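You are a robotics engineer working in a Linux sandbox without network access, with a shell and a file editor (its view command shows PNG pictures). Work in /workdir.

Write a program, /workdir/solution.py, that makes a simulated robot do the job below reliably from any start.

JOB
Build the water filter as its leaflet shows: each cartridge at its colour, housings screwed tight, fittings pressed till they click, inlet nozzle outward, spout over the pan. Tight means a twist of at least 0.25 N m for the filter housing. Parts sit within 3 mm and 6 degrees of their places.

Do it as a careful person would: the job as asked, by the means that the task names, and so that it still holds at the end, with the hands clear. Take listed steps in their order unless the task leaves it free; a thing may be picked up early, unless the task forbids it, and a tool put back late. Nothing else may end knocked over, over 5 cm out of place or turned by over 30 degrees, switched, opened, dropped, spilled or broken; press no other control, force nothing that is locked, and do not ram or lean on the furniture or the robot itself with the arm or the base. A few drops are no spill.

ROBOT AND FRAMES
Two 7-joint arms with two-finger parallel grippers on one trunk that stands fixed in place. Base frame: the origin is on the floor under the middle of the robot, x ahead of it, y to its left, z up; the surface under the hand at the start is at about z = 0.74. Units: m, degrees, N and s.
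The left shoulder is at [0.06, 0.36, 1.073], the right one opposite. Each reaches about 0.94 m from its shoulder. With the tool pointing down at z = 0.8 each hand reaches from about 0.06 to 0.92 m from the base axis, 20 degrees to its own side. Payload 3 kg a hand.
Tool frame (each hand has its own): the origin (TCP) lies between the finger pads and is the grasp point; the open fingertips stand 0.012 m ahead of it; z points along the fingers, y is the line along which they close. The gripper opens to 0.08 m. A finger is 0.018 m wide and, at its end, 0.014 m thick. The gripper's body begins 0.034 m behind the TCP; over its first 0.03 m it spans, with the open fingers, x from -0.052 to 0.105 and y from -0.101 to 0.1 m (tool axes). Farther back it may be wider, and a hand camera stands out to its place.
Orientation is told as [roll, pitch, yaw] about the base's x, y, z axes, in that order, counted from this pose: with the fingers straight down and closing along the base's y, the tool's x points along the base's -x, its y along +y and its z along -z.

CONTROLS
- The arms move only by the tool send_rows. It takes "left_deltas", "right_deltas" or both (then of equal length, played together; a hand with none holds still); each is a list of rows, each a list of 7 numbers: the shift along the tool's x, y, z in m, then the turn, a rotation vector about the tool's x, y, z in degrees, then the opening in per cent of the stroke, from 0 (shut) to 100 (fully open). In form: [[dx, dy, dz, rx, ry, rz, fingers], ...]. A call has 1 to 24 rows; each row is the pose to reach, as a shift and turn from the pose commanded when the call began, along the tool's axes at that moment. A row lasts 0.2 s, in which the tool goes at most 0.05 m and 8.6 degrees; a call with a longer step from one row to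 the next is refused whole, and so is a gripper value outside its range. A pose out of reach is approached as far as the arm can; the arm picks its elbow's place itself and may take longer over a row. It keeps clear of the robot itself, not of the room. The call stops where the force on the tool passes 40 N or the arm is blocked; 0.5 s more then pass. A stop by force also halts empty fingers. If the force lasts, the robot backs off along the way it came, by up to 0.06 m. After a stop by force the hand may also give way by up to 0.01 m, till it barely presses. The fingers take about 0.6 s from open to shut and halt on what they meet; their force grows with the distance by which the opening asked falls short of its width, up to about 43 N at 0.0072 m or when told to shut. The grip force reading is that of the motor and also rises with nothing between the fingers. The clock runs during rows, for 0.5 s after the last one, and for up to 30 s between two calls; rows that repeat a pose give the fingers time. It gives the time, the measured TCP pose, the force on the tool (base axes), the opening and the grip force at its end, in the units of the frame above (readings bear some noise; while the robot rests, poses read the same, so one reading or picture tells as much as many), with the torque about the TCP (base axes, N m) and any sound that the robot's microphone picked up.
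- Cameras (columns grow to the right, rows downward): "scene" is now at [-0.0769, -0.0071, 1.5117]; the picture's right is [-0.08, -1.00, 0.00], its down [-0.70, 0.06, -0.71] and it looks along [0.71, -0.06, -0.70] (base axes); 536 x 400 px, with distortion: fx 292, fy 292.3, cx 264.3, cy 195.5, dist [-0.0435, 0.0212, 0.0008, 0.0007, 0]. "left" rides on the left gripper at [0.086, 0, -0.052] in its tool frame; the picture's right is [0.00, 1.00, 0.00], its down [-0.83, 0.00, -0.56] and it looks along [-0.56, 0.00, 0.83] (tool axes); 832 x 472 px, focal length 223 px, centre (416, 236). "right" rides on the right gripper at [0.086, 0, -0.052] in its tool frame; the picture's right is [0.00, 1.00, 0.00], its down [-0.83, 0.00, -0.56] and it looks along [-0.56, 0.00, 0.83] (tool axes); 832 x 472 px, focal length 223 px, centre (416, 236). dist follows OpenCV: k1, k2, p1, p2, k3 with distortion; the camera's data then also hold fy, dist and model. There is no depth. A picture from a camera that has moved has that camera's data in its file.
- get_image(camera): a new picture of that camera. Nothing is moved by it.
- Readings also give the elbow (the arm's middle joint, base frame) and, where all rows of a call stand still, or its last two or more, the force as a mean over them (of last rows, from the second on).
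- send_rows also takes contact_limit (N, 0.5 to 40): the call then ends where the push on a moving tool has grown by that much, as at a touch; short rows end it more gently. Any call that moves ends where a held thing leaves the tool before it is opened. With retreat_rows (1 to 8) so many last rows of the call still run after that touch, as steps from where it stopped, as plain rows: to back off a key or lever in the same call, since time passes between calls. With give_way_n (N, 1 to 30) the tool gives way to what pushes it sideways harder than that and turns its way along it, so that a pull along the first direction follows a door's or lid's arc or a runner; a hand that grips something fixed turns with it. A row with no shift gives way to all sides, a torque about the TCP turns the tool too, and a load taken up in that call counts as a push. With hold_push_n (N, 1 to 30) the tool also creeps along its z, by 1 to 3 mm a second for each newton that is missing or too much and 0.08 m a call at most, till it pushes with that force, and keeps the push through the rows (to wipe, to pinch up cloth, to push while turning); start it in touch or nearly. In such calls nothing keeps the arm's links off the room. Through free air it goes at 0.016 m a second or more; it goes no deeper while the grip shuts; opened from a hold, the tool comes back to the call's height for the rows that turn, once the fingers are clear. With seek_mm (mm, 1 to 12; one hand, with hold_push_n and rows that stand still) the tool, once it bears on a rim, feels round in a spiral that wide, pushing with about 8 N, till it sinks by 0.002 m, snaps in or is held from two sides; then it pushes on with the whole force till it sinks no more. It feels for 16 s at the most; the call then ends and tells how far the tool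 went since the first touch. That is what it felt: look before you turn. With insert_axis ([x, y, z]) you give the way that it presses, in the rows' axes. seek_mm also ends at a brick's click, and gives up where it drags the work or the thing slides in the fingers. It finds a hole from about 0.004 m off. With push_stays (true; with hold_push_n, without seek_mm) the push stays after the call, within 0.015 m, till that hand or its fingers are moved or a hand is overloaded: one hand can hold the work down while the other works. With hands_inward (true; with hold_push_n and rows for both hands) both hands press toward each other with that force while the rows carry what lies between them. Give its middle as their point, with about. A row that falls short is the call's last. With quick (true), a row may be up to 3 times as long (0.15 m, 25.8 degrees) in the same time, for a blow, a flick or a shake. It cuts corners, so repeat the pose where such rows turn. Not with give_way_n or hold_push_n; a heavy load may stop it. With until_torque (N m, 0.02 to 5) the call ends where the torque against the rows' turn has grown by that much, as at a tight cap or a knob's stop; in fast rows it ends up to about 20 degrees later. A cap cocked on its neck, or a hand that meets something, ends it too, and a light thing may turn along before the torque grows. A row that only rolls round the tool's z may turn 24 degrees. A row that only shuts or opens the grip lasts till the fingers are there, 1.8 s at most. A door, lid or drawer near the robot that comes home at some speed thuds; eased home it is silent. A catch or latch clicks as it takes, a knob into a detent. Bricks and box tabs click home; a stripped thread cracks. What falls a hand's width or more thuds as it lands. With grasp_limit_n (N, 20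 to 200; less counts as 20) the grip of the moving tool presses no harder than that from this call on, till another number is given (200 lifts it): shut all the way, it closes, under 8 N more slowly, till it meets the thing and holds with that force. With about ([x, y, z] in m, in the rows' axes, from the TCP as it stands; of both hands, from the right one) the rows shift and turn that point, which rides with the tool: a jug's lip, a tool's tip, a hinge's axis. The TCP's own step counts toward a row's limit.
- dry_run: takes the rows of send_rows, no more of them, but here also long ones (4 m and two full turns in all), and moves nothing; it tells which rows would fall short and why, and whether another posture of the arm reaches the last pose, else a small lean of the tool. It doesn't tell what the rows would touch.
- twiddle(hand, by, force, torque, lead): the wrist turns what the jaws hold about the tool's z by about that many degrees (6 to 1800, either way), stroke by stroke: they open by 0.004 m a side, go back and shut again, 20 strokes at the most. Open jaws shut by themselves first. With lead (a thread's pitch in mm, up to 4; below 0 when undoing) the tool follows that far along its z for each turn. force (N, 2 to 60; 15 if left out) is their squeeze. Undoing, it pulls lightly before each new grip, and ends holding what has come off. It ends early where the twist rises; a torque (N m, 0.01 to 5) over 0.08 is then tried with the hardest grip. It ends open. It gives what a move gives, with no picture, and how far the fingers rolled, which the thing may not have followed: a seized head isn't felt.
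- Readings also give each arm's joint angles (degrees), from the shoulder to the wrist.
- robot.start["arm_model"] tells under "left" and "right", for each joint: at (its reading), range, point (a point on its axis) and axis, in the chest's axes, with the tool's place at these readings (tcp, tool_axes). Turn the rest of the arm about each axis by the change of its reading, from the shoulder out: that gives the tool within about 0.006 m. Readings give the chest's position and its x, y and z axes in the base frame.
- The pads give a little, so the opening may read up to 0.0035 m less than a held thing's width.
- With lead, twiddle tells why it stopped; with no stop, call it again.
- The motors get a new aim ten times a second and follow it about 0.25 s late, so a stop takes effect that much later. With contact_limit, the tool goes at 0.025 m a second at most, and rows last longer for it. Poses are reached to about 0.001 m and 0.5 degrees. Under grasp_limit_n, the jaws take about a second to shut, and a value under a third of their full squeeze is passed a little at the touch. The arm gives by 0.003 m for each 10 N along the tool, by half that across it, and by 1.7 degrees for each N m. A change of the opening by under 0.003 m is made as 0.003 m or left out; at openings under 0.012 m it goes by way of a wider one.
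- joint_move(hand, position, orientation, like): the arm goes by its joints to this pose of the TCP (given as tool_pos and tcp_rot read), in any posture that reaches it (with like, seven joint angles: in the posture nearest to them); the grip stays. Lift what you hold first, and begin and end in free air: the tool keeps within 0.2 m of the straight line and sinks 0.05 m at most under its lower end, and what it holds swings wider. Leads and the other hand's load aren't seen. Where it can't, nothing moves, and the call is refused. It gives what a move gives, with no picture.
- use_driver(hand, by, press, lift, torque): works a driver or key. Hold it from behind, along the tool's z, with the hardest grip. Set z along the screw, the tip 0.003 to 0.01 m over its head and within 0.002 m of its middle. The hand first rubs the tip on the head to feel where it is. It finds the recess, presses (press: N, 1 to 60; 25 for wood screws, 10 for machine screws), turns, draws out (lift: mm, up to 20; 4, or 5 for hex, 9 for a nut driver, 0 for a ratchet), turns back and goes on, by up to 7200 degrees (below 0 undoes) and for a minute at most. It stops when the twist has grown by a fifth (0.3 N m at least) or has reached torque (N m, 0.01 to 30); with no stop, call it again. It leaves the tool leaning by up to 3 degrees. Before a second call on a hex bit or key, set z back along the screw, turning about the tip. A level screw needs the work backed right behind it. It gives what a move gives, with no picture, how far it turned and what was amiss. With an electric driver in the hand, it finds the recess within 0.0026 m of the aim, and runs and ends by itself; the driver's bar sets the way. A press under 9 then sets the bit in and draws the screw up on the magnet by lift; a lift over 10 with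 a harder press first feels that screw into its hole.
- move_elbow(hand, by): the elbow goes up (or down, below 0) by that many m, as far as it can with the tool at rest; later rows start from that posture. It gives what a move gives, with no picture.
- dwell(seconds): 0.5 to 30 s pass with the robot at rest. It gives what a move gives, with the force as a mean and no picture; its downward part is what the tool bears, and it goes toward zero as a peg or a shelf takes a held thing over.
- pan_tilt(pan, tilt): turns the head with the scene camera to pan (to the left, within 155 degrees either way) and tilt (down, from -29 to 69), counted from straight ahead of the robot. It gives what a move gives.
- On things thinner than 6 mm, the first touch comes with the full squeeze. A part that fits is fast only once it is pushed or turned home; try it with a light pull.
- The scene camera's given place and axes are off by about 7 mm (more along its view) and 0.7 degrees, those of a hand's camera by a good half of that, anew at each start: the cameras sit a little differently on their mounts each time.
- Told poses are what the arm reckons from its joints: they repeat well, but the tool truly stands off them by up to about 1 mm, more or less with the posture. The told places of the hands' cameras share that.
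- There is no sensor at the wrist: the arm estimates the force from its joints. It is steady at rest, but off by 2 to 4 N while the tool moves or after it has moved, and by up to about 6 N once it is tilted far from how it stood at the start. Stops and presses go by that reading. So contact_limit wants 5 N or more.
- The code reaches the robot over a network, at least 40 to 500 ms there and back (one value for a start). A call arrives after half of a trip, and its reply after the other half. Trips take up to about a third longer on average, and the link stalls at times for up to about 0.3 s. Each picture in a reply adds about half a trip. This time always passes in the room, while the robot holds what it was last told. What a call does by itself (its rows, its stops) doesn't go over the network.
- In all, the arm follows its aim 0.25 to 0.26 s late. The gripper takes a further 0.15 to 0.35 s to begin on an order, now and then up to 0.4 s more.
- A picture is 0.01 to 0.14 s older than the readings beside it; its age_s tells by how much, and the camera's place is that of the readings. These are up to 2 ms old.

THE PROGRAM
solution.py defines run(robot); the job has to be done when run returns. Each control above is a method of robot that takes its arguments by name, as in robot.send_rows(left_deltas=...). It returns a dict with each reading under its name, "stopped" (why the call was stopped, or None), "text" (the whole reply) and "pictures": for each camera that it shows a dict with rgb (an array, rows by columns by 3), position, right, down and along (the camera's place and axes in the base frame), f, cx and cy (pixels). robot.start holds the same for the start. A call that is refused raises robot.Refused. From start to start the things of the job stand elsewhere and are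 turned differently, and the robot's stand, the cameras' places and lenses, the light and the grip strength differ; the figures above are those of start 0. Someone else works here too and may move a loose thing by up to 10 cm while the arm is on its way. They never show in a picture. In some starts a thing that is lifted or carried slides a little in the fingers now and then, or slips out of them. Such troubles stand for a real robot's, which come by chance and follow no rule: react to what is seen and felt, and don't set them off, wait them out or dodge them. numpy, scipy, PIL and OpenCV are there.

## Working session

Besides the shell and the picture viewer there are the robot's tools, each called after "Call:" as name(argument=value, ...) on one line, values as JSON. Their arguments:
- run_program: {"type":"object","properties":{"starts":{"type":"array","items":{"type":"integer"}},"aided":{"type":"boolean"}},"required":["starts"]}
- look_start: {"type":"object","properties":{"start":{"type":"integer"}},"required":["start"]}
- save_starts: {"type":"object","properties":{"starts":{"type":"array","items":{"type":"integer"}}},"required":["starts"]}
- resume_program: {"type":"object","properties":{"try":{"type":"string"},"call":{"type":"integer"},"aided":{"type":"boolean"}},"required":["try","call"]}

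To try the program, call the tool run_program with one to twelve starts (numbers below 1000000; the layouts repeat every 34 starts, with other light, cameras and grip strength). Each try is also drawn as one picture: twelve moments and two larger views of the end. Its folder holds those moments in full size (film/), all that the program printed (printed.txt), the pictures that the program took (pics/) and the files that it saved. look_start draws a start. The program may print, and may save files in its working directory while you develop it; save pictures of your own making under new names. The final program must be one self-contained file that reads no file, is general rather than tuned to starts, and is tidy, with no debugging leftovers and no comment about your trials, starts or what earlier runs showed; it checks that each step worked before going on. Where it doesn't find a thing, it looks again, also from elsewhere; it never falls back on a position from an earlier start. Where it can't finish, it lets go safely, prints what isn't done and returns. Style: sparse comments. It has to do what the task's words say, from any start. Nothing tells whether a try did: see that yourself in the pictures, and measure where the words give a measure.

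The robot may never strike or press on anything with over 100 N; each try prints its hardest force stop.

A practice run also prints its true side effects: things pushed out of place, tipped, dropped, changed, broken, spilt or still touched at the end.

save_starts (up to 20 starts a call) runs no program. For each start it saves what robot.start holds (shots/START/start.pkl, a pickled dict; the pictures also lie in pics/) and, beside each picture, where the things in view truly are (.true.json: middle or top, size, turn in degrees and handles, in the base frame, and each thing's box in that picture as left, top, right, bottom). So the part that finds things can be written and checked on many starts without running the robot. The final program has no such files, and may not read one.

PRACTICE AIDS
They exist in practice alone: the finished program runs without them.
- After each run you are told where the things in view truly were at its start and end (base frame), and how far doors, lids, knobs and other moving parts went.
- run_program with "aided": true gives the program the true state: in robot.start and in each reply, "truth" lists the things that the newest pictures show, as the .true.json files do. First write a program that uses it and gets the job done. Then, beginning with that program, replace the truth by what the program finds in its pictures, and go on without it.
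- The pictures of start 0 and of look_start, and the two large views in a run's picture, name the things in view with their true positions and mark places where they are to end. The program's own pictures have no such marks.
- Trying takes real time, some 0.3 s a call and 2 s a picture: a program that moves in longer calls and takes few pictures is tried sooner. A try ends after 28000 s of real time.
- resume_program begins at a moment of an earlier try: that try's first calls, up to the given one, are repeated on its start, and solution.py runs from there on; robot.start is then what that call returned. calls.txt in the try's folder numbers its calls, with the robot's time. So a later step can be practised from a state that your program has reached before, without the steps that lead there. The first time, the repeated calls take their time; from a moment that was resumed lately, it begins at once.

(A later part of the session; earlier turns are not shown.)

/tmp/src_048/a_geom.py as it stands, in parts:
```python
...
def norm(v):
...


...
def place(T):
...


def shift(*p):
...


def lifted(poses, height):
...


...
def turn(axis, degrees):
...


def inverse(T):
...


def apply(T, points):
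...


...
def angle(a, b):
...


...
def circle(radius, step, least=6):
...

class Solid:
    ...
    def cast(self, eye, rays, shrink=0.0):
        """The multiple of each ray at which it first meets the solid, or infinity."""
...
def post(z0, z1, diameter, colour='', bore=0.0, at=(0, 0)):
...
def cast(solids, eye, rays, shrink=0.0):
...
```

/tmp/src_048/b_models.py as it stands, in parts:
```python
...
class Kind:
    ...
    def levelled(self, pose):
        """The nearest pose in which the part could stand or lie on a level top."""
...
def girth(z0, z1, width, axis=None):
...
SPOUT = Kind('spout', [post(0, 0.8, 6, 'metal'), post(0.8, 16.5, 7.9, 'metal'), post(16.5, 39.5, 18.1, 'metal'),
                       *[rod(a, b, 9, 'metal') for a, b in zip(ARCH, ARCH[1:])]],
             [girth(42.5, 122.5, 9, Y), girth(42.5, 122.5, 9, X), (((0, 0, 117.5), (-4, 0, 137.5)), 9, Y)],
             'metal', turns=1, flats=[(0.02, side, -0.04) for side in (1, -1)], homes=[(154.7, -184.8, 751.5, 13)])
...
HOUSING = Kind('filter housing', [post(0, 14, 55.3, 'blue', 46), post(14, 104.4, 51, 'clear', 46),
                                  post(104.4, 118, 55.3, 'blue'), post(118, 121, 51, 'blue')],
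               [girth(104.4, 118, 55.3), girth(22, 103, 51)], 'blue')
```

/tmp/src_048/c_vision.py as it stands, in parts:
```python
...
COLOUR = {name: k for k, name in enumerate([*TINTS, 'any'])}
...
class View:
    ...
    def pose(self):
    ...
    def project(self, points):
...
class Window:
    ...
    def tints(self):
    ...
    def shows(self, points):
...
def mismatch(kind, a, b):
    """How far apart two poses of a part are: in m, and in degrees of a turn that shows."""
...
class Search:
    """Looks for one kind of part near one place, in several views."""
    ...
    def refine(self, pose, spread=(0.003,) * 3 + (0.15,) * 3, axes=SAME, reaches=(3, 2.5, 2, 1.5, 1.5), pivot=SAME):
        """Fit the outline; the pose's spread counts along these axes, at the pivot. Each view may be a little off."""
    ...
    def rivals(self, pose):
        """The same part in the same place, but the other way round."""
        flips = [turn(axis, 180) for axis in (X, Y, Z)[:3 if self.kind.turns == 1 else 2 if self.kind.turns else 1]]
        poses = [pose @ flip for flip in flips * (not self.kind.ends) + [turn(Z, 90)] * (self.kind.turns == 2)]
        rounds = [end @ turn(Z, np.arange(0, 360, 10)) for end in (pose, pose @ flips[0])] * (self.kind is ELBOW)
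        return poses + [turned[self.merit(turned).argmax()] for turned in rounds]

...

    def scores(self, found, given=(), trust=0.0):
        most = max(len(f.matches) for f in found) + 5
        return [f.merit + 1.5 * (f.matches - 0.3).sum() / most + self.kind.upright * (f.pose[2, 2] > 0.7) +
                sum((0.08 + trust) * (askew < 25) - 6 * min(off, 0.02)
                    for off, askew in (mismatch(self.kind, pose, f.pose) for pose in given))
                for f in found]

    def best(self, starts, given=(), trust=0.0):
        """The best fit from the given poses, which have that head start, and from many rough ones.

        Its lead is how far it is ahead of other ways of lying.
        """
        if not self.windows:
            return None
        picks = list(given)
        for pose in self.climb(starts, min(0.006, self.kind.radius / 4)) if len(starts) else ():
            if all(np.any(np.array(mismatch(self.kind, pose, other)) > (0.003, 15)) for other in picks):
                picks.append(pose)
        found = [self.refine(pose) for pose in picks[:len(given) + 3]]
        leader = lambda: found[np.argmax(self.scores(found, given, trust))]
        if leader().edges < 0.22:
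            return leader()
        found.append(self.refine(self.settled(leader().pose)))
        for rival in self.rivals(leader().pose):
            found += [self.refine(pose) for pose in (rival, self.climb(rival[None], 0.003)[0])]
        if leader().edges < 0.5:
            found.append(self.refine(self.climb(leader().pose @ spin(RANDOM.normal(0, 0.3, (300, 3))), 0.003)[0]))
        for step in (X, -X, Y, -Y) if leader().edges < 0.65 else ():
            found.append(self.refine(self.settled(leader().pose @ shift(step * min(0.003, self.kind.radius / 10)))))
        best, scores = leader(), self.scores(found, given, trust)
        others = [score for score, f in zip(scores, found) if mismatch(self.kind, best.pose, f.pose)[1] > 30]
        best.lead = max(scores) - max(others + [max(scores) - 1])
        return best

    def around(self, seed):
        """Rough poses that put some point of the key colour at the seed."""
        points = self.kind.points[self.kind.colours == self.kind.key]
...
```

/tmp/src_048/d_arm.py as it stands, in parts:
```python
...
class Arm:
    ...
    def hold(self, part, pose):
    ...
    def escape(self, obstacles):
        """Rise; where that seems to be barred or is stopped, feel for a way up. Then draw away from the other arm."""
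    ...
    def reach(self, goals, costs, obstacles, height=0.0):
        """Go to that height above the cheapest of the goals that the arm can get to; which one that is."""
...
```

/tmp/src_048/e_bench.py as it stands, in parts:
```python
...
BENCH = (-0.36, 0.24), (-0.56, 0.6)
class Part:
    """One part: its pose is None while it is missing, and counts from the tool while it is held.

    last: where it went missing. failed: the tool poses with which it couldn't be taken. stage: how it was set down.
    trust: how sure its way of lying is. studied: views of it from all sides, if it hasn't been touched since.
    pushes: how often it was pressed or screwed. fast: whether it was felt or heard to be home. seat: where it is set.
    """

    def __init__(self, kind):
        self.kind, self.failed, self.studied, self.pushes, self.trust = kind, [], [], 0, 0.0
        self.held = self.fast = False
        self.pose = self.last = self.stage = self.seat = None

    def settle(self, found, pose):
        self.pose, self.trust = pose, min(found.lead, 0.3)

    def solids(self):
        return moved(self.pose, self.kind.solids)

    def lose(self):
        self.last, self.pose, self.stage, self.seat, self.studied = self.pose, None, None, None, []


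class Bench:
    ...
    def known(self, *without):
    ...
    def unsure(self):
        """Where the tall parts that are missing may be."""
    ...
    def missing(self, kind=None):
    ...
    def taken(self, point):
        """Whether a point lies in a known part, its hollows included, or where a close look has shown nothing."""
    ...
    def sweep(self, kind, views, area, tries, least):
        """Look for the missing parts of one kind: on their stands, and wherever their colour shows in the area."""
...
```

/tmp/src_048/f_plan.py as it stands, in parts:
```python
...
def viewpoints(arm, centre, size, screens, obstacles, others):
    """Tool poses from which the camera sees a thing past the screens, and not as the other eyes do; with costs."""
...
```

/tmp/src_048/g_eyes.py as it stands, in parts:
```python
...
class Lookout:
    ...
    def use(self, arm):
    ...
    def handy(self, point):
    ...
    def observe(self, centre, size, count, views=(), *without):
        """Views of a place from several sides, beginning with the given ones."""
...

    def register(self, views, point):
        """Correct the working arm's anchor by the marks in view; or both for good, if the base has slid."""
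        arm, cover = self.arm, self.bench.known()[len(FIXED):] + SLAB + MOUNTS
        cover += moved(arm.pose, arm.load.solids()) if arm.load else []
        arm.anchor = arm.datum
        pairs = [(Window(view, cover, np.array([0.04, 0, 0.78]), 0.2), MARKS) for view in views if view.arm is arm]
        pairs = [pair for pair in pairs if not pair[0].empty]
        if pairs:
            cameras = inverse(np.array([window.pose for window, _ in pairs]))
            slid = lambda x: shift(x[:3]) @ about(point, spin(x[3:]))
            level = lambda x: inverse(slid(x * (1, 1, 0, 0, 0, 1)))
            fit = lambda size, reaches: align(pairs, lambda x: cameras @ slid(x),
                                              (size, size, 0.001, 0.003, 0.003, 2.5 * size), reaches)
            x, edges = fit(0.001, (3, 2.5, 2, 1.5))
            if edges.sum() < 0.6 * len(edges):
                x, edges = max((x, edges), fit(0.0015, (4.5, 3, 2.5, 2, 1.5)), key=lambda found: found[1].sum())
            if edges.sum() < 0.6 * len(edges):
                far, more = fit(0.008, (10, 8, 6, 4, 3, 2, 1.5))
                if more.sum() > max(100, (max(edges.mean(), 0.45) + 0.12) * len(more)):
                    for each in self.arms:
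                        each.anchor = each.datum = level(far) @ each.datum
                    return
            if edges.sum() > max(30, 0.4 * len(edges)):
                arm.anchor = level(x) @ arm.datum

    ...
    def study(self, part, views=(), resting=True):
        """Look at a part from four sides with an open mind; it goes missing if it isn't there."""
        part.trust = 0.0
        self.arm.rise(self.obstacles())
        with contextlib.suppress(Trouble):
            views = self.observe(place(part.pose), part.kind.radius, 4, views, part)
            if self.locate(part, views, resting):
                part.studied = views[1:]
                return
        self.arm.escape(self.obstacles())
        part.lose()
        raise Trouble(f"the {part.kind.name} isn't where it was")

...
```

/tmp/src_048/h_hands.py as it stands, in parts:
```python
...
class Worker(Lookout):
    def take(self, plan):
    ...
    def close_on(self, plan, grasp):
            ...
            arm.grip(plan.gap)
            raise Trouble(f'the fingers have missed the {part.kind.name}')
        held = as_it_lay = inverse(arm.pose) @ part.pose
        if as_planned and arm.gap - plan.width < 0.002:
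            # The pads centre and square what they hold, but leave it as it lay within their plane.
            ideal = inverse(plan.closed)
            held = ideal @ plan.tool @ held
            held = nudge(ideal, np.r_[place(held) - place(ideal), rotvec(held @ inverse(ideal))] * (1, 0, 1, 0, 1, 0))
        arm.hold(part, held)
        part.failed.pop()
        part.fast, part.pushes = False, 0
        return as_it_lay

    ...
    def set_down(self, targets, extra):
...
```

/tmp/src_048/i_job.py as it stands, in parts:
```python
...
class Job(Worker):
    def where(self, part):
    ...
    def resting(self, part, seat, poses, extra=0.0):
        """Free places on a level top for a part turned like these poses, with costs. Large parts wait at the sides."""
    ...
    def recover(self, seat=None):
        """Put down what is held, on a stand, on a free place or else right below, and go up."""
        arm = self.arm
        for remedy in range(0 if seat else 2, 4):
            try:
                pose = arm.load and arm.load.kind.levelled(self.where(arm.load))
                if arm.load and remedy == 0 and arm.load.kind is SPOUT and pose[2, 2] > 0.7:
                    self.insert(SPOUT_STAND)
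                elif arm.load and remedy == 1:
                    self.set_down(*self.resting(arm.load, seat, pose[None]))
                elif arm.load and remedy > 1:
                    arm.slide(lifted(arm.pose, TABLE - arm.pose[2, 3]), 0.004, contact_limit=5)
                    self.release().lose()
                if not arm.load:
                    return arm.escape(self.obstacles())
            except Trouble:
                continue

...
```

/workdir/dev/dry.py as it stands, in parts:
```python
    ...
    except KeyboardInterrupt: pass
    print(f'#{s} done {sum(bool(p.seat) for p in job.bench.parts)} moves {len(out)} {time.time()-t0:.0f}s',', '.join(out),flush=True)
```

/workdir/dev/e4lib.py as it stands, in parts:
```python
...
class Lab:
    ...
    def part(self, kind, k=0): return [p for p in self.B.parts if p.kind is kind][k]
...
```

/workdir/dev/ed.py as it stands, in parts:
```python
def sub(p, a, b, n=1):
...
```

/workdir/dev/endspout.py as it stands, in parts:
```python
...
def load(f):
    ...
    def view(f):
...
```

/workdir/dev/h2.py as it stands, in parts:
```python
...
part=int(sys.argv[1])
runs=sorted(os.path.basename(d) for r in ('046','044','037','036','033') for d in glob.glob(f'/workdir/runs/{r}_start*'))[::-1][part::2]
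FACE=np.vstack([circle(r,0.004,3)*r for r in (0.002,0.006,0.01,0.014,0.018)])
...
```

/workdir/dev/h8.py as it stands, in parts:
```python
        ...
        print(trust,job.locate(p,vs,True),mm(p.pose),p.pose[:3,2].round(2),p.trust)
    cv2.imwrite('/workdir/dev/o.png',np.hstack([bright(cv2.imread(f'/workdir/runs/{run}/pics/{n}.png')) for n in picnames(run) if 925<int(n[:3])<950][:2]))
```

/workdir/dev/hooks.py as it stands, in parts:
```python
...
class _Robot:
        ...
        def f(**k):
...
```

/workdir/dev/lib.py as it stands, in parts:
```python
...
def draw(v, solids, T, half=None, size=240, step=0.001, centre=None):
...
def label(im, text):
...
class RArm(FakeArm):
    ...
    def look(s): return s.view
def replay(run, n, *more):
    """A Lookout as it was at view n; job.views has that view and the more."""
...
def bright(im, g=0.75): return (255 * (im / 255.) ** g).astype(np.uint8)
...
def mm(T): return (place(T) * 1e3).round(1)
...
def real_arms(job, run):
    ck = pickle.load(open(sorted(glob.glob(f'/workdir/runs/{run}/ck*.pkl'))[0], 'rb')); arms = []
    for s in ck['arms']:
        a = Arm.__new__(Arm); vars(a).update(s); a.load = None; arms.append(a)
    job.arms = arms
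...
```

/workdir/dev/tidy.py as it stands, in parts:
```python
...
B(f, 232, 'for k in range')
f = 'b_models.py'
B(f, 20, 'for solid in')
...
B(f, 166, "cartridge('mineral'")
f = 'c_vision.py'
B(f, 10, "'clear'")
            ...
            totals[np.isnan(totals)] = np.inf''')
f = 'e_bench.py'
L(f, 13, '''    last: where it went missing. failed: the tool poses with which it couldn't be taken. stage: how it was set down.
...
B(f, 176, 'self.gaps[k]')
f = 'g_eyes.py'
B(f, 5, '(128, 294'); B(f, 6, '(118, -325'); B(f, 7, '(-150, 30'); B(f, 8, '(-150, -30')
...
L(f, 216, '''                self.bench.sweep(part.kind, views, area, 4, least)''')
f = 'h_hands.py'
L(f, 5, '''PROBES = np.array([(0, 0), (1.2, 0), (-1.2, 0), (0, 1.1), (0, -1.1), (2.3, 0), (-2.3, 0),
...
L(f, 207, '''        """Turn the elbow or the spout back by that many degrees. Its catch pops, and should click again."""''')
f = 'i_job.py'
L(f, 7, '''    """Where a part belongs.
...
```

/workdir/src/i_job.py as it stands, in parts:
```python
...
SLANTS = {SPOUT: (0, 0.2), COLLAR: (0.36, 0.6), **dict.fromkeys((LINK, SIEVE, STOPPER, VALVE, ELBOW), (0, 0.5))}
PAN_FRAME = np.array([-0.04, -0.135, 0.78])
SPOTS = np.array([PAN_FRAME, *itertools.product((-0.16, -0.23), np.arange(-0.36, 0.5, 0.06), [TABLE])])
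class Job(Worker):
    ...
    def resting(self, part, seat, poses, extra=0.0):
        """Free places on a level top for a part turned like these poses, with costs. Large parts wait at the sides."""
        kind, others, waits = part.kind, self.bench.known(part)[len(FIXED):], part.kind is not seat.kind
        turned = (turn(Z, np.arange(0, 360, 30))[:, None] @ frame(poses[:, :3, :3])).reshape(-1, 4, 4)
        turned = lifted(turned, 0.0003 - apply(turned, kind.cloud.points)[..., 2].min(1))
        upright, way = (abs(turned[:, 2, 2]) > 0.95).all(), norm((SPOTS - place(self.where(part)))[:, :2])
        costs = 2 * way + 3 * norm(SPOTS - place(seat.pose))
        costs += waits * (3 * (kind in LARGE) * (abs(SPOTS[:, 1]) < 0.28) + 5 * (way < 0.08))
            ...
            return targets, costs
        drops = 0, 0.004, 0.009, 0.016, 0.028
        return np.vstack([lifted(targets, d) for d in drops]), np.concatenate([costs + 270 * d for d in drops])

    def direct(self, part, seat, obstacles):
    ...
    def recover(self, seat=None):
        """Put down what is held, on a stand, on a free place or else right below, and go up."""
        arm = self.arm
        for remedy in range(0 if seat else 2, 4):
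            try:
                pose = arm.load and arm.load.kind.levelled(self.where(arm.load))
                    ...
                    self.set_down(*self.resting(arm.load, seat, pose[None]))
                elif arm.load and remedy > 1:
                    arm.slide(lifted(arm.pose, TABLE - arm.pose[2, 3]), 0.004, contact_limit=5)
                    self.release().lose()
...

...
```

```bash
cd /workdir && cat > dev/e1.py <<'E'
from ed import sub
sub('b_models.py', """               [girth(104.4, 118, 55.3), girth(22, 103, 51)], 'blue')
""", """               [girth(104.4, 118, 55.3), girth(22, 103, 51)], 'blue')
# A housing's cap, as points, and what may hide the view through there if that end is the mouth.
CAP_FACE = np.vstack([circle(radius, 0.004) * radius for radius in (0.004, 0.009, 0.014, 0.018)]) + Z * 0.0585
CAP_SCREENS = [post(42, 60.5, 56, bore=43), post(-60.5, -42, 56)]
""")
sub('c_vision.py', """        poses = [pose @ flip for flip in flips * (not self.kind.ends) + [turn(Z, 90)] * (self.kind.turns == 2)]
""", """        flips[0] = flips[0] @ shift(0, 0, 0.0026 * (self.kind is HOUSING))
        poses = [pose @ flip for flip in flips * (not self.kind.ends) + [turn(Z, 90)] * (self.kind.turns == 2)]
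""")
sub('c_vision.py', """    def scores(self, found, given=(), trust=0.0):
        most = max(len(f.matches) for f in found) + 5
        return [f.merit + 1.5 * (f.matches - 0.3).sum() / most + self.kind.upright * (f.pose[2, 2] > 0.7) +
                sum(""", """    def capped(self, pose):
        \"\"\"From -1 to 1: whether a housing's ends, where they are seen aslant, are shut and open as in this pose.\"\"\"
        votes = []
        for window, sign in itertools.product(self.windows, (1, -1) if self.kind is HOUSING else ()):
            end = pose @ turn(X, 90 - 90 * sign)
            eye = apply(inverse(end), place(window.pose))
            if 27 < angle(eye - CAP_FACE.mean(0), Z) < 63:
                points = apply(end, CAP_FACE[np.isinf(cast(CAP_SCREENS, eye, CAP_FACE - eye))])
                index = window.index(window.view.project(points[window.shows(points)]))
                warmth = window.tints()[..., 0].take(index[window.behind.take(index) != COLOUR['blue']])
                votes.extend(sign * np.clip((-0.25 - warmth) / 0.15, -1, 1))
        return sum(votes) / (len(votes) + 8)

    def scores(self, found, given=(), trust=0.0):
        most = max(len(f.matches) for f in found) + 5
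        return [f.merit + 1.5 * (f.matches - 0.3).sum() / most + self.kind.upright * (f.pose[2, 2] > 0.7) +
                0.5 * self.capped(f.pose) * (f.edges > 0.35) +
                sum(""")
sub('c_vision.py', """        best.lead = max(scores) - max(others + [max(scores) - 1])
""", """        best.lead = max(scores) - max(others + [max(scores) - 1])
        if self.kind is HOUSING:
            kept = any(mismatch(HOUSING, pose, best.pose)[1] < 25 for pose in given)
            best.lead = np.clip(trust * kept + self.capped(best.pose) / 3, 0, best.lead)
""")
sub('c_vision.py', """        Its lead is how far it is ahead of other ways of lying.
""", """        Its lead is how far it is ahead of other ways of lying; a housing has none till one of its ends has been seen.
""")
sub('g_eyes.py', """    def register(self, views, point):
""", """    def end_view(self, part):
        \"\"\"A view of a housing in which one of its ends shows aslant.\"\"\"
        arm, options = self.use(self.handy(place(part.pose))), []
        obstacles = self.obstacles() + self.bench.unsure()
        for axis in (part.pose[:3, 2], -part.pose[:3, 2]):
            end = place(part.pose) + axis * HOUSING.middle
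            tools, costs = viewpoints(arm, end, 0.035, self.bench.known(part), obstacles, [])
            options.append((tools, costs + (angle(place(tools @ arm.mount) - end, axis) - 42) ** 2 / 150))
        arm.reach(*map(np.concatenate, zip(*options)), obstacles)
        return arm.look()

    def register(self, views, point):
""")
sub('g_eyes.py', """        with contextlib.suppress(Trouble):
            views = self.observe(place(part.pose), part.kind.radius, 4, views, part)
""", """        with contextlib.suppress(Trouble):
            views = [*views, self.end_view(part)] if part.kind is HOUSING else views
        with contextlib.suppress(Trouble):
            views = self.observe(place(part.pose), part.kind.radius, 4, views, part)
""")
sub('e_bench.py', """    last: where it went missing. failed: the tool poses with which it couldn't be taken. stage: how it was set down.
""", """    last: where it went missing. failed: the tool poses with which it couldn't be taken. stage: how it was set down.
    origin: where it was last taken from.
""")
sub('e_bench.py', "self.pose = self.last = self.stage = self.seat = None", "self.pose = self.last = self.origin = self.stage = self.seat = None")
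sub('h_hands.py', """        arm.hold(part, held)
""", """        part.origin = part.pose
        arm.hold(part, held)
""")
sub('i_job.py', """        \"\"\"Put down what is held, on a stand, on a free place or else right below, and go up.\"\"\"
        arm = self.arm
        for remedy in range(0 if seat else 2, 4):
""", """        \"\"\"Put down what is held, on a stand, on a free place, where it came from or else right below, and go up.\"\"\"
        arm = self.arm
        for remedy in range(0 if seat else 2, 5):
""")
sub('i_job.py', """                elif arm.load and remedy > 1:
""", """                elif arm.load and remedy == 2:
                    self.set_down(lifted(arm.load.origin, DROPS), 270 * DROPS)
                elif arm.load and remedy > 2:
""")
sub('i_job.py', """        drops = 0, 0.004, 0.009, 0.016, 0.028
        return np.vstack([lifted(targets, d) for d in drops]), np.concatenate([costs + 270 * d for d in drops])
""", """        return np.vstack([lifted(targets, d) for d in DROPS]), np.concatenate([costs + 270 * d for d in DROPS])
""")
sub('i_job.py', """PAN_FRAME = np.array""", """DROPS = np.array([0, 0.004, 0.009, 0.016, 0.028])
PAN_FRAME = np.array""")
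E
dev/py dev/e1.py; awk 'length>120{print FILENAME": "FNR}' src/*.py; cat dev/hooks.py; dev/py dev/h8.py 1
```

```text
# ---- development hooks (not part of the solution) ----
import pickle, time as _time, traceback as _tb, io as _io, os as _os
LOG = open('log.txt', 'w')
_S = dict(calls=0, t='0', views=0, t0=_time.time(), note='', ck=0)
KINDS = {k.name: k for k in LARGE + SMALL}
SEATS = [s for step in STEPS for s in step]
def log(*a):
    LOG.write(' '.join(str(x) for x in a) + '\n'); LOG.flush()
def mm(T): return '(%.1f %.1f %.1f)' % tuple(place(T) * 1e3)
def tilt(T): return '%.0f' % angle(T[:3, 2], Z)
def clock(): return f"[c{_S['calls']} t{_S['t']} r{_time.time() - _S['t0']:.0f} u{_time.process_time():.0f}]"
class _Robot:
    def __init__(s, robot): s.r, s.start, s.Refused = robot, robot.start, robot.Refused
    def __getattr__(s, name):
        def f(**k):
            out = getattr(s.r, name)(**k); _S['calls'] += 1; _S['t'] = out.get('time_s', _S['t']); _S['reply'] = out; return out
        return f
def wrap(cls, name):
    def deco(f):
        old = getattr(cls, name); setattr(cls, name, lambda *a, **k: f(old, *a, **k))
    return deco
@wrap(Arm, 'call')
def _(old, self, control, aim=None, **k):
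    try:
        return old(self, control, aim, **k)
    finally:
        keep = [l for l in self.text.split('\n') if l.strip() and not (l.startswith(('left_', 'right_', 'chest', 'head', 'time_s')) or 'joints allow' in l or 'stops so far' in l)]
        keep = [l.replace('the force on the tool changed by as much as was asked', 'touch').split('; the commanded pose')[0] for l in keep]
        o = {a: b for a, b in k.items() if not a.endswith('deltas') and a not in ('hand', 'position', 'orientation', 'like', 'seconds')}
        e = f" dq={np.abs(np.degrees(self.q) - k['like']).max():.0f}" if control == 'joint_move' else ''
        log(f"    c{_S['calls']} {_S['t']} {self.side[0]} {control[:5]} {o or ''} p={mm(self.pose)} F={np.round(_S['reply'].get(self.side + '_contact_force', 0)).tolist()} gap={self.gap * 1e3:.1f}{e} {'! ' + str(keep) if keep else ''}")
@wrap(Arm, 'look')
def _(old, arm):
    v = old(arm); _S['views'] += 1; v.n = _S['views']
    d = dict(png=cv2.imencode('.png', v.rgb)[1], lens=v.lens, tool=v.tool, gap=v.gap, anchor=arm.anchor, mount=arm.mount, balance=arm.balance, side=arm.side,
             parts=[(p.kind.name, p.pose, p.held) for p in _S['job'].bench.parts], truth=_S['reply'].get('truth'), call=_S['calls'])
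    pickle.dump(d, open(f'v{v.n:03d}.pkl', 'wb')); return v
@wrap(Arm, 'lower')
def _(old, arm, goal, force):
    h = old(arm, goal, force); log(f'   lower {force} N -> {h * 1e3:.1f} clicks {arm.clicks} xy {((place(arm.pose) - place(goal))[:2] * 1e3).round(1)}'); return h
@wrap(Search, 'best')
def _(old, s, *a):
    f = _S['found'] = old(s, *a); return f
@wrap(Search, 'refine')
def _(old, s, *a, **k):
    f = old(s, *a, **k); _S.setdefault('refined', []).append((s.kind, f)); del _S['refined'][:-24]; return f
def sight(f): return f'q {f.quality:.2f} e {f.edges:.2f} f {f.fill:.2f} s {f.seen:.1f} lead {f.lead:.2f}' if f else 'none'
@wrap(Lookout, 'locate')
def _(old, job, part, views, resting):
    b = part.pose; ok = old(job, part, views, resting)
    log(f"  LOCATE v{[v.n for v in views]} {part.kind.name} {mm(b)} -> {mm(part.pose) + ' tilt ' + tilt(part.pose) + ' turn %.1f' % mismatch(part.kind, b, part.pose)[1] if ok else 'LOST'} {sight(_S['found'])}")
    return ok
@wrap(Lookout, 'inspect')
def _(old, job, *r):
    part = job.arm.load; b = part.pose; _S['refined'] = []
    try: return old(job, *r)
    finally:
        if part.held:
            T = job.arm.pose @ part.pose; fs = [f for _, f in _S['refined']]; k = int(np.argmin([abs(f.pose - T).max() for f in fs])) if fs else 0
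            log(f"  INHAND v{_S['views']} {mm(b)} d {((place(part.pose) - place(b)) * 1e3).round(1)} r {np.degrees(rotvec(part.pose @ inverse(b))).round(1)} #{k} {sight(fs[k]) if fs else ''}")
@wrap(Lookout, 'bearing')
def _(old, job, seat, part):
    _S['refined'] = []; a = old(job, seat, part); f = next(f for _, f in _S['refined'] if f.pose is part.pose)
    log(f"  BEARING v{_S['views']} {part.kind.name} {a:.1f} {mm(part.pose)} tilt {angle(part.pose[:3, 2], Z):.1f} {sight(f)}"); return a
@wrap(Lookout, 'audit')
def _(old, job, views, parts):
    _S['refined'] = []
    try: old(job, views, parts)
    finally: log(f'   audit v{views[0].n}', *[f'{k.name[:4]} {f.edges:.2f}/{f.fill:.2f}/{f.seen:.1f}' for k, f in _S['refined']])
_align = align
def align(*a):
    x, e = _align(*a); _S['align'] = (x, e); return x, e
@wrap(Lookout, 'register')
def _(old, job, views, point):
    d = job.arm.datum; old(job, views, point); x, e = _S['align']; a = job.arm
    log(f"   register {((apply(d @ inverse(a.anchor), point) - point)[:2] * 1e3).round(1)} {rotvec(d @ inverse(a.anchor))[2] * 1e3:.1f} n {len(e)} e {e.mean() if len(e) else 0:.2f}{' SLID' if a.datum is not d else ''}")
_calibrate = calibrate
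def calibrate(arm, views):
    e = _calibrate(arm, views); log('CALIBRATE', arm.side, len(views), round(e, 2), mm(inverse(arm.anchor))); return e
@wrap(Bench, 'sweep')
def _(old, bench, kind, views, *a):
    was = bench.missing(kind); old(bench, kind, views, *a)
    for p in was:
        if p.pose is not None: log(f"  FOUND {kind.name} {mm(p.pose)} tilt {tilt(p.pose)} az {np.degrees(np.arctan2(p.pose[1, 2], p.pose[0, 2])):.0f} least {a[-1]} last {sight(_S['found'])}")
def show(pl): return f'{pl.cost:.1f} {pl.arm.side[0]} w{pl.width * 1e3:.0f}+{(pl.gap - pl.width) * 1e3:.0f} lean {angle((pl.part.pose @ pl.tool)[:3, 2], -Z):.0f}' if pl else 'none'
for _n in ('direct', 'stand', 'fetch'):
    @wrap(Job, _n)
    def _(old, job, part, seat, obs, n=_n):
        t = _time.time(); pl = old(job, part, seat, obs); log(f"  plan {n} {part.kind.name} {mm(part.pose)} tilt {tilt(part.pose)} {'w/o' if len(obs) < len(job.bench.known(part)) else ''} {show(pl)} {_time.time() - t:.1f}s"); return pl
for _n in ('take', 'insert', 'set_down', 'press', 'centre', 'screw', 'search', 'recover', 'make_room', 'study', 'reconsider', 'swivel'):
    @wrap(Job, _n)
    def _(old, job, *a, n=_n):
        what = f'{a[0].stage} {a[0].part.kind.name} {show(a[0])} tcp {mm(a[0].tool)}' if n == 'take' else a[0].kind.name if a and hasattr(a[0], 'kind') else ''
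        log(f' {n.upper()} {what} {clock()}')
        try: return old(job, *a)
        except Trouble as e:
            if n == 'recover' or n == 'set_down': log(' trouble in', n, e)
            raise
@wrap(Worker, 'carry')
def _(old, job, *a):
    T = old(job, *a); log(f'  carried to {mm(T)} tilt {tilt(T)} lean {angle(job.arm.pose[:3, 2], -Z):.0f} {clock()}'); return T
def _state(job):
    parts = job.bench.parts; plain = lambda o: {k: v for k, v in vars(o).items() if k not in ('robot', 'kind', 'load', 'seat', 'studied')}
    return dict(arms=[plain(a) for a in job.arms], arm=job.arms.index(job.arm), parts=[plain(p) for p in parts], views=_S['views'], calls=_S['calls'],
                done={SEATS.index(p.seat): k for k, p in enumerate(parts) if p.seat}, start=_S['start'])
def restore(job, d):
    parts = job.bench.parts
    for a, s in zip(job.arms, d['arms']): vars(a).update({'datum': s['anchor'], **s})
    for p, s in zip(parts, d['parts']): vars(p).update(s, studied=[])
    job.arm = job.arms[d['arm']]
    for k, v in d['done'].items(): parts[v].seat = SEATS[k]
    _S['views'], _S['calls'] = d['views'], d['calls']
@wrap(Job, 'advance')
def _(old, job, seat, slack):
    if not job.arm.load: pickle.dump(_state(job), open(f"ck{_S['calls']:04d}.pkl", 'wb'))
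    log(f'== {seat.kind.name} {mm(seat.pose)} {clock()}')
    if _S['calls'] > LIMIT or _time.time() - _S['t0'] > REAL or SEATS.index(seat) >= STOP: raise KeyboardInterrupt
    try:
        old(job, seat, slack); part = next((p for p in job.bench.parts if p.seat is seat), None)
    except (Trouble, ValueError) as e:
        log(' TROUBLE', e if isinstance(e, Trouble) else _tb.format_exc()); _S['troubles'] = _S.get('troubles', 0) + 1
        if _S['troubles'] > TROUBLES: raise KeyboardInterrupt
        raise
    if part: log(f'DONE {seat.kind.name} off {((place(part.pose) - place(seat.pose)) * 1e3).round(1)} turn {mismatch(seat.kind, seat.pose, part.pose)[1]:.1f} {clock()}')
@wrap(Lookout, 'begin')
def _(old, job, robot):
    _S['job'] = job
    restore(job, _S['resume']) if RESUME else old(job, robot)
    log('MISSING', [p.kind.name for p in job.bench.missing()], clock())
RESUME, LIMIT, REAL, STOP, TROUBLES = None, 4000, 9000, 99, 12
_run = run
def run(robot):
    r = _S['robot'] = _Robot(robot)
    if RESUME:
        _S['resume'] = pickle.load(open(RESUME, 'rb')); r.start = _S['resume']['start']
    _S['start'] = {**r.start, 'pictures': {k: {a: b for a, b in v.items() if a != 'rgb'} for k, v in r.start['pictures'].items()}}
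    try: _run(r)
    except KeyboardInterrupt: log('CUT SHORT'); print('cut short')
    except Exception: log(_tb.format_exc()); print('exception')
    log('END', clock())
['m0.75 e0.51 n1278 f0.83 [132.4 389.6 777.6]', 'm0.77 e0.49 n662 f0.65 [133.9 390.2 776.6]', 'm0.75 e0.36 n643 f0.63 [133.2 389.6 777. ]', 'm0.80 e0.58 n916 f0.65 [134.  389.9 777.9]']
[1.064 0.918 0.801 1.108]
0 True [135.2 390.2 776.6] [ 0.98  0.22 -0.  ] 0.0
0.1 True [135.1 390.2 776.6] [ 0.98  0.22 -0.  ] 0.1
0.2 True [135.2 390.2 776.5] [ 0.98  0.22 -0.  ] 0.2
0.3 True [135.2 390.2 776.5] [ 0.98  0.22 -0.  ] 0.3
```

```bash
cd /workdir && cat > dev/e2.py <<'E'
from ed import sub
sub('i_job.py', """        arm = self.arm
        for remedy in range(0 if seat else 2, 5):
""", """        arm, part = self.arm, self.arm.load
        for remedy in range(0 if seat else 2, 5):
""")
sub('i_job.py', """                pose = arm.load and arm.load.kind.levelled(self.where(arm.load))
                if arm.load and remedy == 0 and arm.load.kind is SPOUT and pose[2, 2] > 0.7:
""", """                pose = arm.load and part.kind.levelled(self.where(part))
                if arm.load and remedy == 0 and part.kind is SPOUT and pose[2, 2] > 0.7:
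""")
sub('i_job.py', "self.set_down(*self.resting(arm.load, seat, pose[None]))", "self.set_down(*self.resting(part, seat, pose[None]))")
sub('i_job.py', "lifted(arm.load.origin, DROPS)", "lifted(part.origin, DROPS)")
sub('i_job.py', """                if not arm.load:
                    return arm.escape(self.obstacles())
""", """                if part and part.kind is HOUSING:
                    part.trust = 0.0
                if not arm.load:
                    return arm.escape(self.obstacles())
""")
E
dev/py dev/e2.py; cat > dev/h10.py <<'E'
from lib import *
part=int(sys.argv[1])
runs=sorted(os.path.basename(d) for r in ('046','044','037','036') for d in glob.glob(f'/workdir/runs/{r}_start*'))[::-1][part::2]
for run in runs:
    t0=time.time()
    c=sorted(glob.glob(f'/workdir/runs/{run}/ck*.pkl'))[0]; ck=pickle.load(open(c,'rb'))
    job=replay(run,*range(1,ck['views']+1)); views=job.views[-10:] if ck['views']<=12 else job.views
    for v in views:
        s=next(a for a in ck['arms'] if a['side']==v.arm.side); v.arm.anchor,v.arm.mount,v.arm.balance=s['anchor'],s['mount'],s['balance']
    old=[(p['pose'],p['trust']) for p in ck['parts'][1:4] if p['pose'] is not None]
    b=Bench(); b.parts[0].pose=ck['parts'][0]['pose']
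    b.sweep(HOUSING,views,BENCH,1,0.55)
    if b.missing(HOUSING): b.sweep(HOUSING,views,BENCH,2,0.48)
    out=[]
    for p in b.parts[1:4]:
        if p.pose is None: out.append('MISSING'); continue
        T,t=min(old,key=lambda o:norm(place(o[0])-place(p.pose))); d,a=mismatch(HOUSING,T,p.pose)
        out.append(f"{'up' if abs(p.pose[2,2])>0.7 else 'ly'} t{p.trust:.2f} (was {t:.2f}) d{d*1e3:.1f} a{a:.0f}{' FLIP' if a>90 else ''}")
    print(run,len(views),' | '.join(out),f'{time.time()-t0:.0f}s',flush=True)
E
(dev/py dev/h10.py 0 > /tmp/a.txt 2>&1 & dev/py dev/h10.py 1 > /tmp/b.txt 2>&1; wait); cat /tmp/a.txt /tmp/b.txt
```

```text
046_start258 10 ly t0.30 (was 0.30) d0.2 a0 | ly t0.27 (was 0.30) d0.1 a0 | ly t0.00 (was 0.00) d0.2 a0 9s
046_start256 10 ly t0.30 (was 0.30) d0.2 a0 | up t0.30 (was 0.30) d0.0 a0 | ly t0.24 (was 0.24) d0.1 a0 9s
046_start254 10 up t0.30 (was 0.30) d0.0 a0 | up t0.30 (was 0.30) d0.0 a0 | ly t0.13 (was 0.30) d2.6 a180 FLIP 11s
046_start252 10 ly t0.30 (was 0.30) d0.2 a0 | ly t0.09 (was 0.19) d0.1 a0 | up t0.30 (was 0.30) d0.0 a0 11s
046_start250 10 ly t0.14 (was 0.23) d0.1 a0 | ly t0.10 (was 0.21) d0.1 a0 | ly t0.00 (was 0.16) d0.2 a0 8s
044_start227 14 up t0.30 (was 0.30) d0.0 a0 | ly t0.29 (was 0.28) d0.3 a0 | MISSING 31s
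044_start223 10 ly t0.30 (was 0.26) d1.5 a2 | ly t0.27 (was 0.19) d0.2 a0 | ly t0.30 (was 0.27) d0.0 a0 9s
044_start220 10 up t0.30 (was 0.30) d0.0 a0 | up t0.30 (was 0.30) d0.0 a0 | ly t0.20 (was 0.17) d2.6 a180 FLIP 10s
044_start203 10 ly t0.28 (was 0.29) d0.0 a0 | ly t0.21 (was 0.30) d2.5 a180 FLIP | ly t0.30 (was 0.30) d0.1 a0 11s
044_start201 10 ly t0.28 (was 0.22) d0.1 a0 | up t0.30 (was 0.30) d0.0 a0 | ly t0.18 (was 0.22) d0.5 a0 14s
037_start199 10 ly t0.28 (was 0.30) d0.0 a0 | up t0.30 (was 0.30) d0.0 a0 | ly t0.29 (was 0.21) d0.1 a0 11s
037_start197 10 ly t0.27 (was 0.08) d0.3 a0 | up t0.30 (was 0.30) d0.0 a0 | ly t0.27 (was 0.24) d0.3 a0 8s
037_start195 10 ly t0.30 (was 0.30) d0.1 a0 | up t0.30 (was 0.30) d0.0 a0 | ly t0.00 (was 0.11) d0.1 a0 11s
037_start193 10 up t0.30 (was 0.30) d0.2 a0 | ly t0.24 (was 0.30) d0.1 a0 | MISSING 27s
037_start191 10 ly t0.30 (was 0.27) d0.1 a0 | up t0.30 (was 0.28) d0.1 a0 | up t0.30 (was 0.30) d0.0 a0 18s
036_start154 10 ly t0.30 (was 0.30) d0.2 a0 | ly t0.22 (was 0.30) d0.6 a0 | up t0.30 (was 0.30) d0.0 a0 9s
036_start152 10 up t0.30 (was 0.30) d0.0 a0 | up t0.30 (was 0.30) d0.0 a0 | ly t0.20 (was 0.29) d2.7 a180 FLIP 9s
036_start146 10 ly t0.24 (was 0.24) d0.2 a0 | up t0.30 (was 0.30) d0.0 a0 | ly t0.00 (was 0.25) d0.1 a0 11s
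036_start142 10 ly t0.30 (was 0.30) d0.0 a0 | ly t0.20 (was 0.23) d0.1 a0 | ly t0.30 (was 0.30) d0.0 a0 9s
036_start139 10 up t0.30 (was 0.30) d0.0 a0 | ly t0.00 (was 0.30) d0.0 a0 | ly t0.14 (was 0.30) d1.4 a180 FLIP 18s
046_start257 10 ly t0.30 (was 0.30) d0.0 a0 | ly t0.29 (was 0.19) d0.0 a0 | ly t0.30 (was 0.28) d0.1 a0 10s
046_start255 10 ly t0.30 (was 0.30) d0.1 a0 | up t0.29 (was 0.30) d0.0 a0 | ly t0.29 (was 0.30) d0.0 a0 10s
046_start253 10 ly t0.21 (was 0.17) d0.1 a0 | up t0.30 (was 0.30) d0.0 a0 | ly t0.00 (was 0.25) d0.0 a0 9s
046_start251 10 ly t0.30 (was 0.22) d0.1 a0 | up t0.30 (was 0.30) d0.0 a0 | ly t0.00 (was 0.19) d0.1 a0 9s
046_start248 10 ly t0.16 (was 0.30) d0.0 a0 | up t0.30 (was 0.30) d0.0 a0 | ly t0.00 (was 0.18) d0.0 a0 9s
044_start226 10 up t0.30 (was 0.30) d0.0 a0 | up t0.30 (was 0.30) d0.0 a0 | up t0.27 (was 0.30) d0.0 a0 11s
044_start221 10 up t0.30 (was 0.30) d0.0 a0 | ly t0.30 (was 0.30) d0.1 a0 | ly t0.28 (was 0.22) d0.2 a0 12s
044_start218 10 ly t0.27 (was 0.23) d0.1 a0 | up t0.30 (was 0.30) d0.0 a0 | ly t0.29 (was 0.30) d0.2 a0 9s
044_start202 10 ly t0.30 (was 0.27) d0.0 a0 | up t0.27 (was 0.30) d0.0 a0 | ly t0.26 (was 0.19) d0.0 a0 8s
044_start200 10 ly t0.27 (was 0.30) d0.1 a0 | up t0.30 (was 0.30) d0.0 a0 | ly t0.30 (was 0.30) d0.0 a0 11s
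037_start198 10 ly t0.16 (was 0.30) d0.1 a0 | up t0.30 (was 0.30) d0.0 a0 | ly t0.30 (was 0.17) d0.1 a0 12s
037_start196 10 ly t0.21 (was 0.30) d0.0 a0 | ly t0.30 (was 0.30) d0.2 a0 | up t0.29 (was 0.30) d0.0 a0 10s
037_start194 10 ly t0.27 (was 0.30) d0.4 a0 | ly t0.30 (was 0.19) d0.1 a0 | ly t0.14 (was 0.26) d2.4 a180 FLIP 10s
Traceback (most recent call last):
  File "/workdir/dev/h10.py", line 6, in <module>
    c=sorted(glob.glob(f'/workdir/runs/{run}/ck*.pkl'))[0]; ck=pickle.load(open(c,'rb'))
      ~~~~~~~~~~~~~~~~~~~~~~~~~~~~~~~~~~~~~~~~~~~~~~~~~^^^
IndexError: list index out of range
```

```bash
cd /workdir && cat > dev/h11.py <<'E'
from lib import *
rows=[]
for run in ('046_start254','044_start220','044_start203','036_start152','037_start194','036_start139'):
    c=sorted(glob.glob(f'/workdir/runs/{run}/ck*.pkl'))[0]; ck=pickle.load(open(c,'rb'))
    job=replay(run,*range(1,11)); views=job.views
    for v in views:
        s=next(a for a in ck['arms'] if a['side']==v.arm.side); v.arm.anchor,v.arm.mount,v.arm.balance=s['anchor'],s['mount'],s['balance']
    b=Bench()
    for p,q in zip(b.parts[:4],ck['parts']): p.pose=q['pose']
    for p in b.parts[1:4]:
        if abs(p.pose[2,2])>0.7: continue
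        S=Search(HOUSING,views,b.known(p),place(p.pose),0.06); ws=S.windows; out=[]
        F=p.pose@turn(X,180)@shift(0,0,0.0026)
        fs=[S.refine(p.pose),S.refine(F)]
        print(run,mm(p.pose),p.pose[:3,2].round(2),[f'm{f.merit:.2f} e{f.edges:.2f} c{S.capped(f.pose):.2f}' for f in fs],np.array(S.scores(fs)))
        ims=[]
        for w in ws:
            S.windows=[w]; a,c=S.capped(p.pose),S.capped(F)
            if a or c:
                print('    v',w.view.n,round(a,2),round(c,2))
                if a<0.1: ims.append(label(bright(draw(w.view,HOUSING.seen,p.pose,size=300,step=0.004)),f'{run} v{w.view.n} {a:.2f} {c:.2f}'))
        rows+=ims
rows+=[rows[0]*0]*(-len(rows)%5)
cv2.imwrite('/workdir/dev/o.png',np.vstack([np.hstack(rows[k:k+5]) for k in range(0,len(rows),5)])[...,::-1])
E
dev/py dev/h11.py
```

```text
046_start254 [118.2 388.7 776.5] [-0.99 -0.12  0.  ] ['m0.31 e0.58 c-0.40', 'm0.15 e0.55 c0.50'] [0.527 0.716]
    v 1 0.01 0.22
    v 6 -0.64 0.64
044_start220 [118.  388.5 776.5] [-0.99 -0.12 -0.  ] ['m0.24 e0.50 c-0.57', 'm0.13 e0.49 c0.68'] [0.258 0.704]
    v 1 -0.2 0.46
    v 6 -0.56 0.65
044_start203 [185.  188.5 776.6] [-0.9   0.43  0.  ] ['m0.86 e0.59 c0.84', 'm0.72 e0.52 c-0.84'] [1.726 0.604]
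    v 2 0.6 -0.64
    v 3 0.75 -0.75
044_start203 [146.9 279.  776.4] [-1.    0.05  0.  ] ['m0.63 e0.54 c-0.57', 'm0.51 e0.48 c0.71'] [0.712 1.113]
    v 6 -0.53 0.56
    v 1 -0.53 0.63
044_start203 [153.8 388.9 776.5] [ 0.9   0.44 -0.  ] ['m0.74 e0.59 c0.92', 'm0.50 e0.52 c-0.92'] [1.556 0.365]
    v 1 0.84 -0.84
    v 6 0.83 -0.83
    v 3 0.64 -0.64
036_start152 [118.3 388.5 776.6] [-0.99 -0.13 -0.  ] ['m0.25 e0.54 c-0.47', 'm0.09 e0.53 c0.63'] [0.373 0.696]
    v 1 -0.14 0.41
    v 6 -0.65 0.65
037_start194 [214.6 169.5 768.1] [-0.15  0.99 -0.  ] ['m0.94 e0.58 c0.90', 'm0.65 e0.51 c-0.90'] [1.79  0.508]
    v 10 0.77 -0.76
    v 7 0.71 -0.69
    v 9 0.83 -0.83
037_start194 [102.3 290.6 776.4] [-0.06  1.    0.  ] ['m0.40 e0.53 c0.92', 'm0.36 e0.48 c-0.92'] [1.144 0.178]
    v 5 0.74 -0.72
    v 10 0.84 -0.84
    v 1 0.5 0.0
    v 6 0.77 -0.77
037_start194 [133.1 390.7 776.5] [-0.98 -0.22  0.  ] ['m0.58 e0.54 c-0.55', 'm0.45 e0.49 c0.39'] [0.662 0.889]
    v 1 -0.31 0.14
    v 6 -0.71 0.68
036_start139 [131.  259.7 776.6] [-1.    0.07  0.  ] ['m0.34 e0.56 c-0.67', 'm0.26 e0.49 c0.67'] [0.4   0.848]
    v 1 -0.65 0.67
036_start139 [105.8 384.2 776.4] [-0.21 -0.98  0.  ] ['m0.35 e0.52 c-0.42', 'm0.20 e0.43 c0.39'] [0.471 0.54 ]
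    v 5 0.79 -0.79
    v 6 -0.85 0.85
    v 1 -0.83 0.83
```

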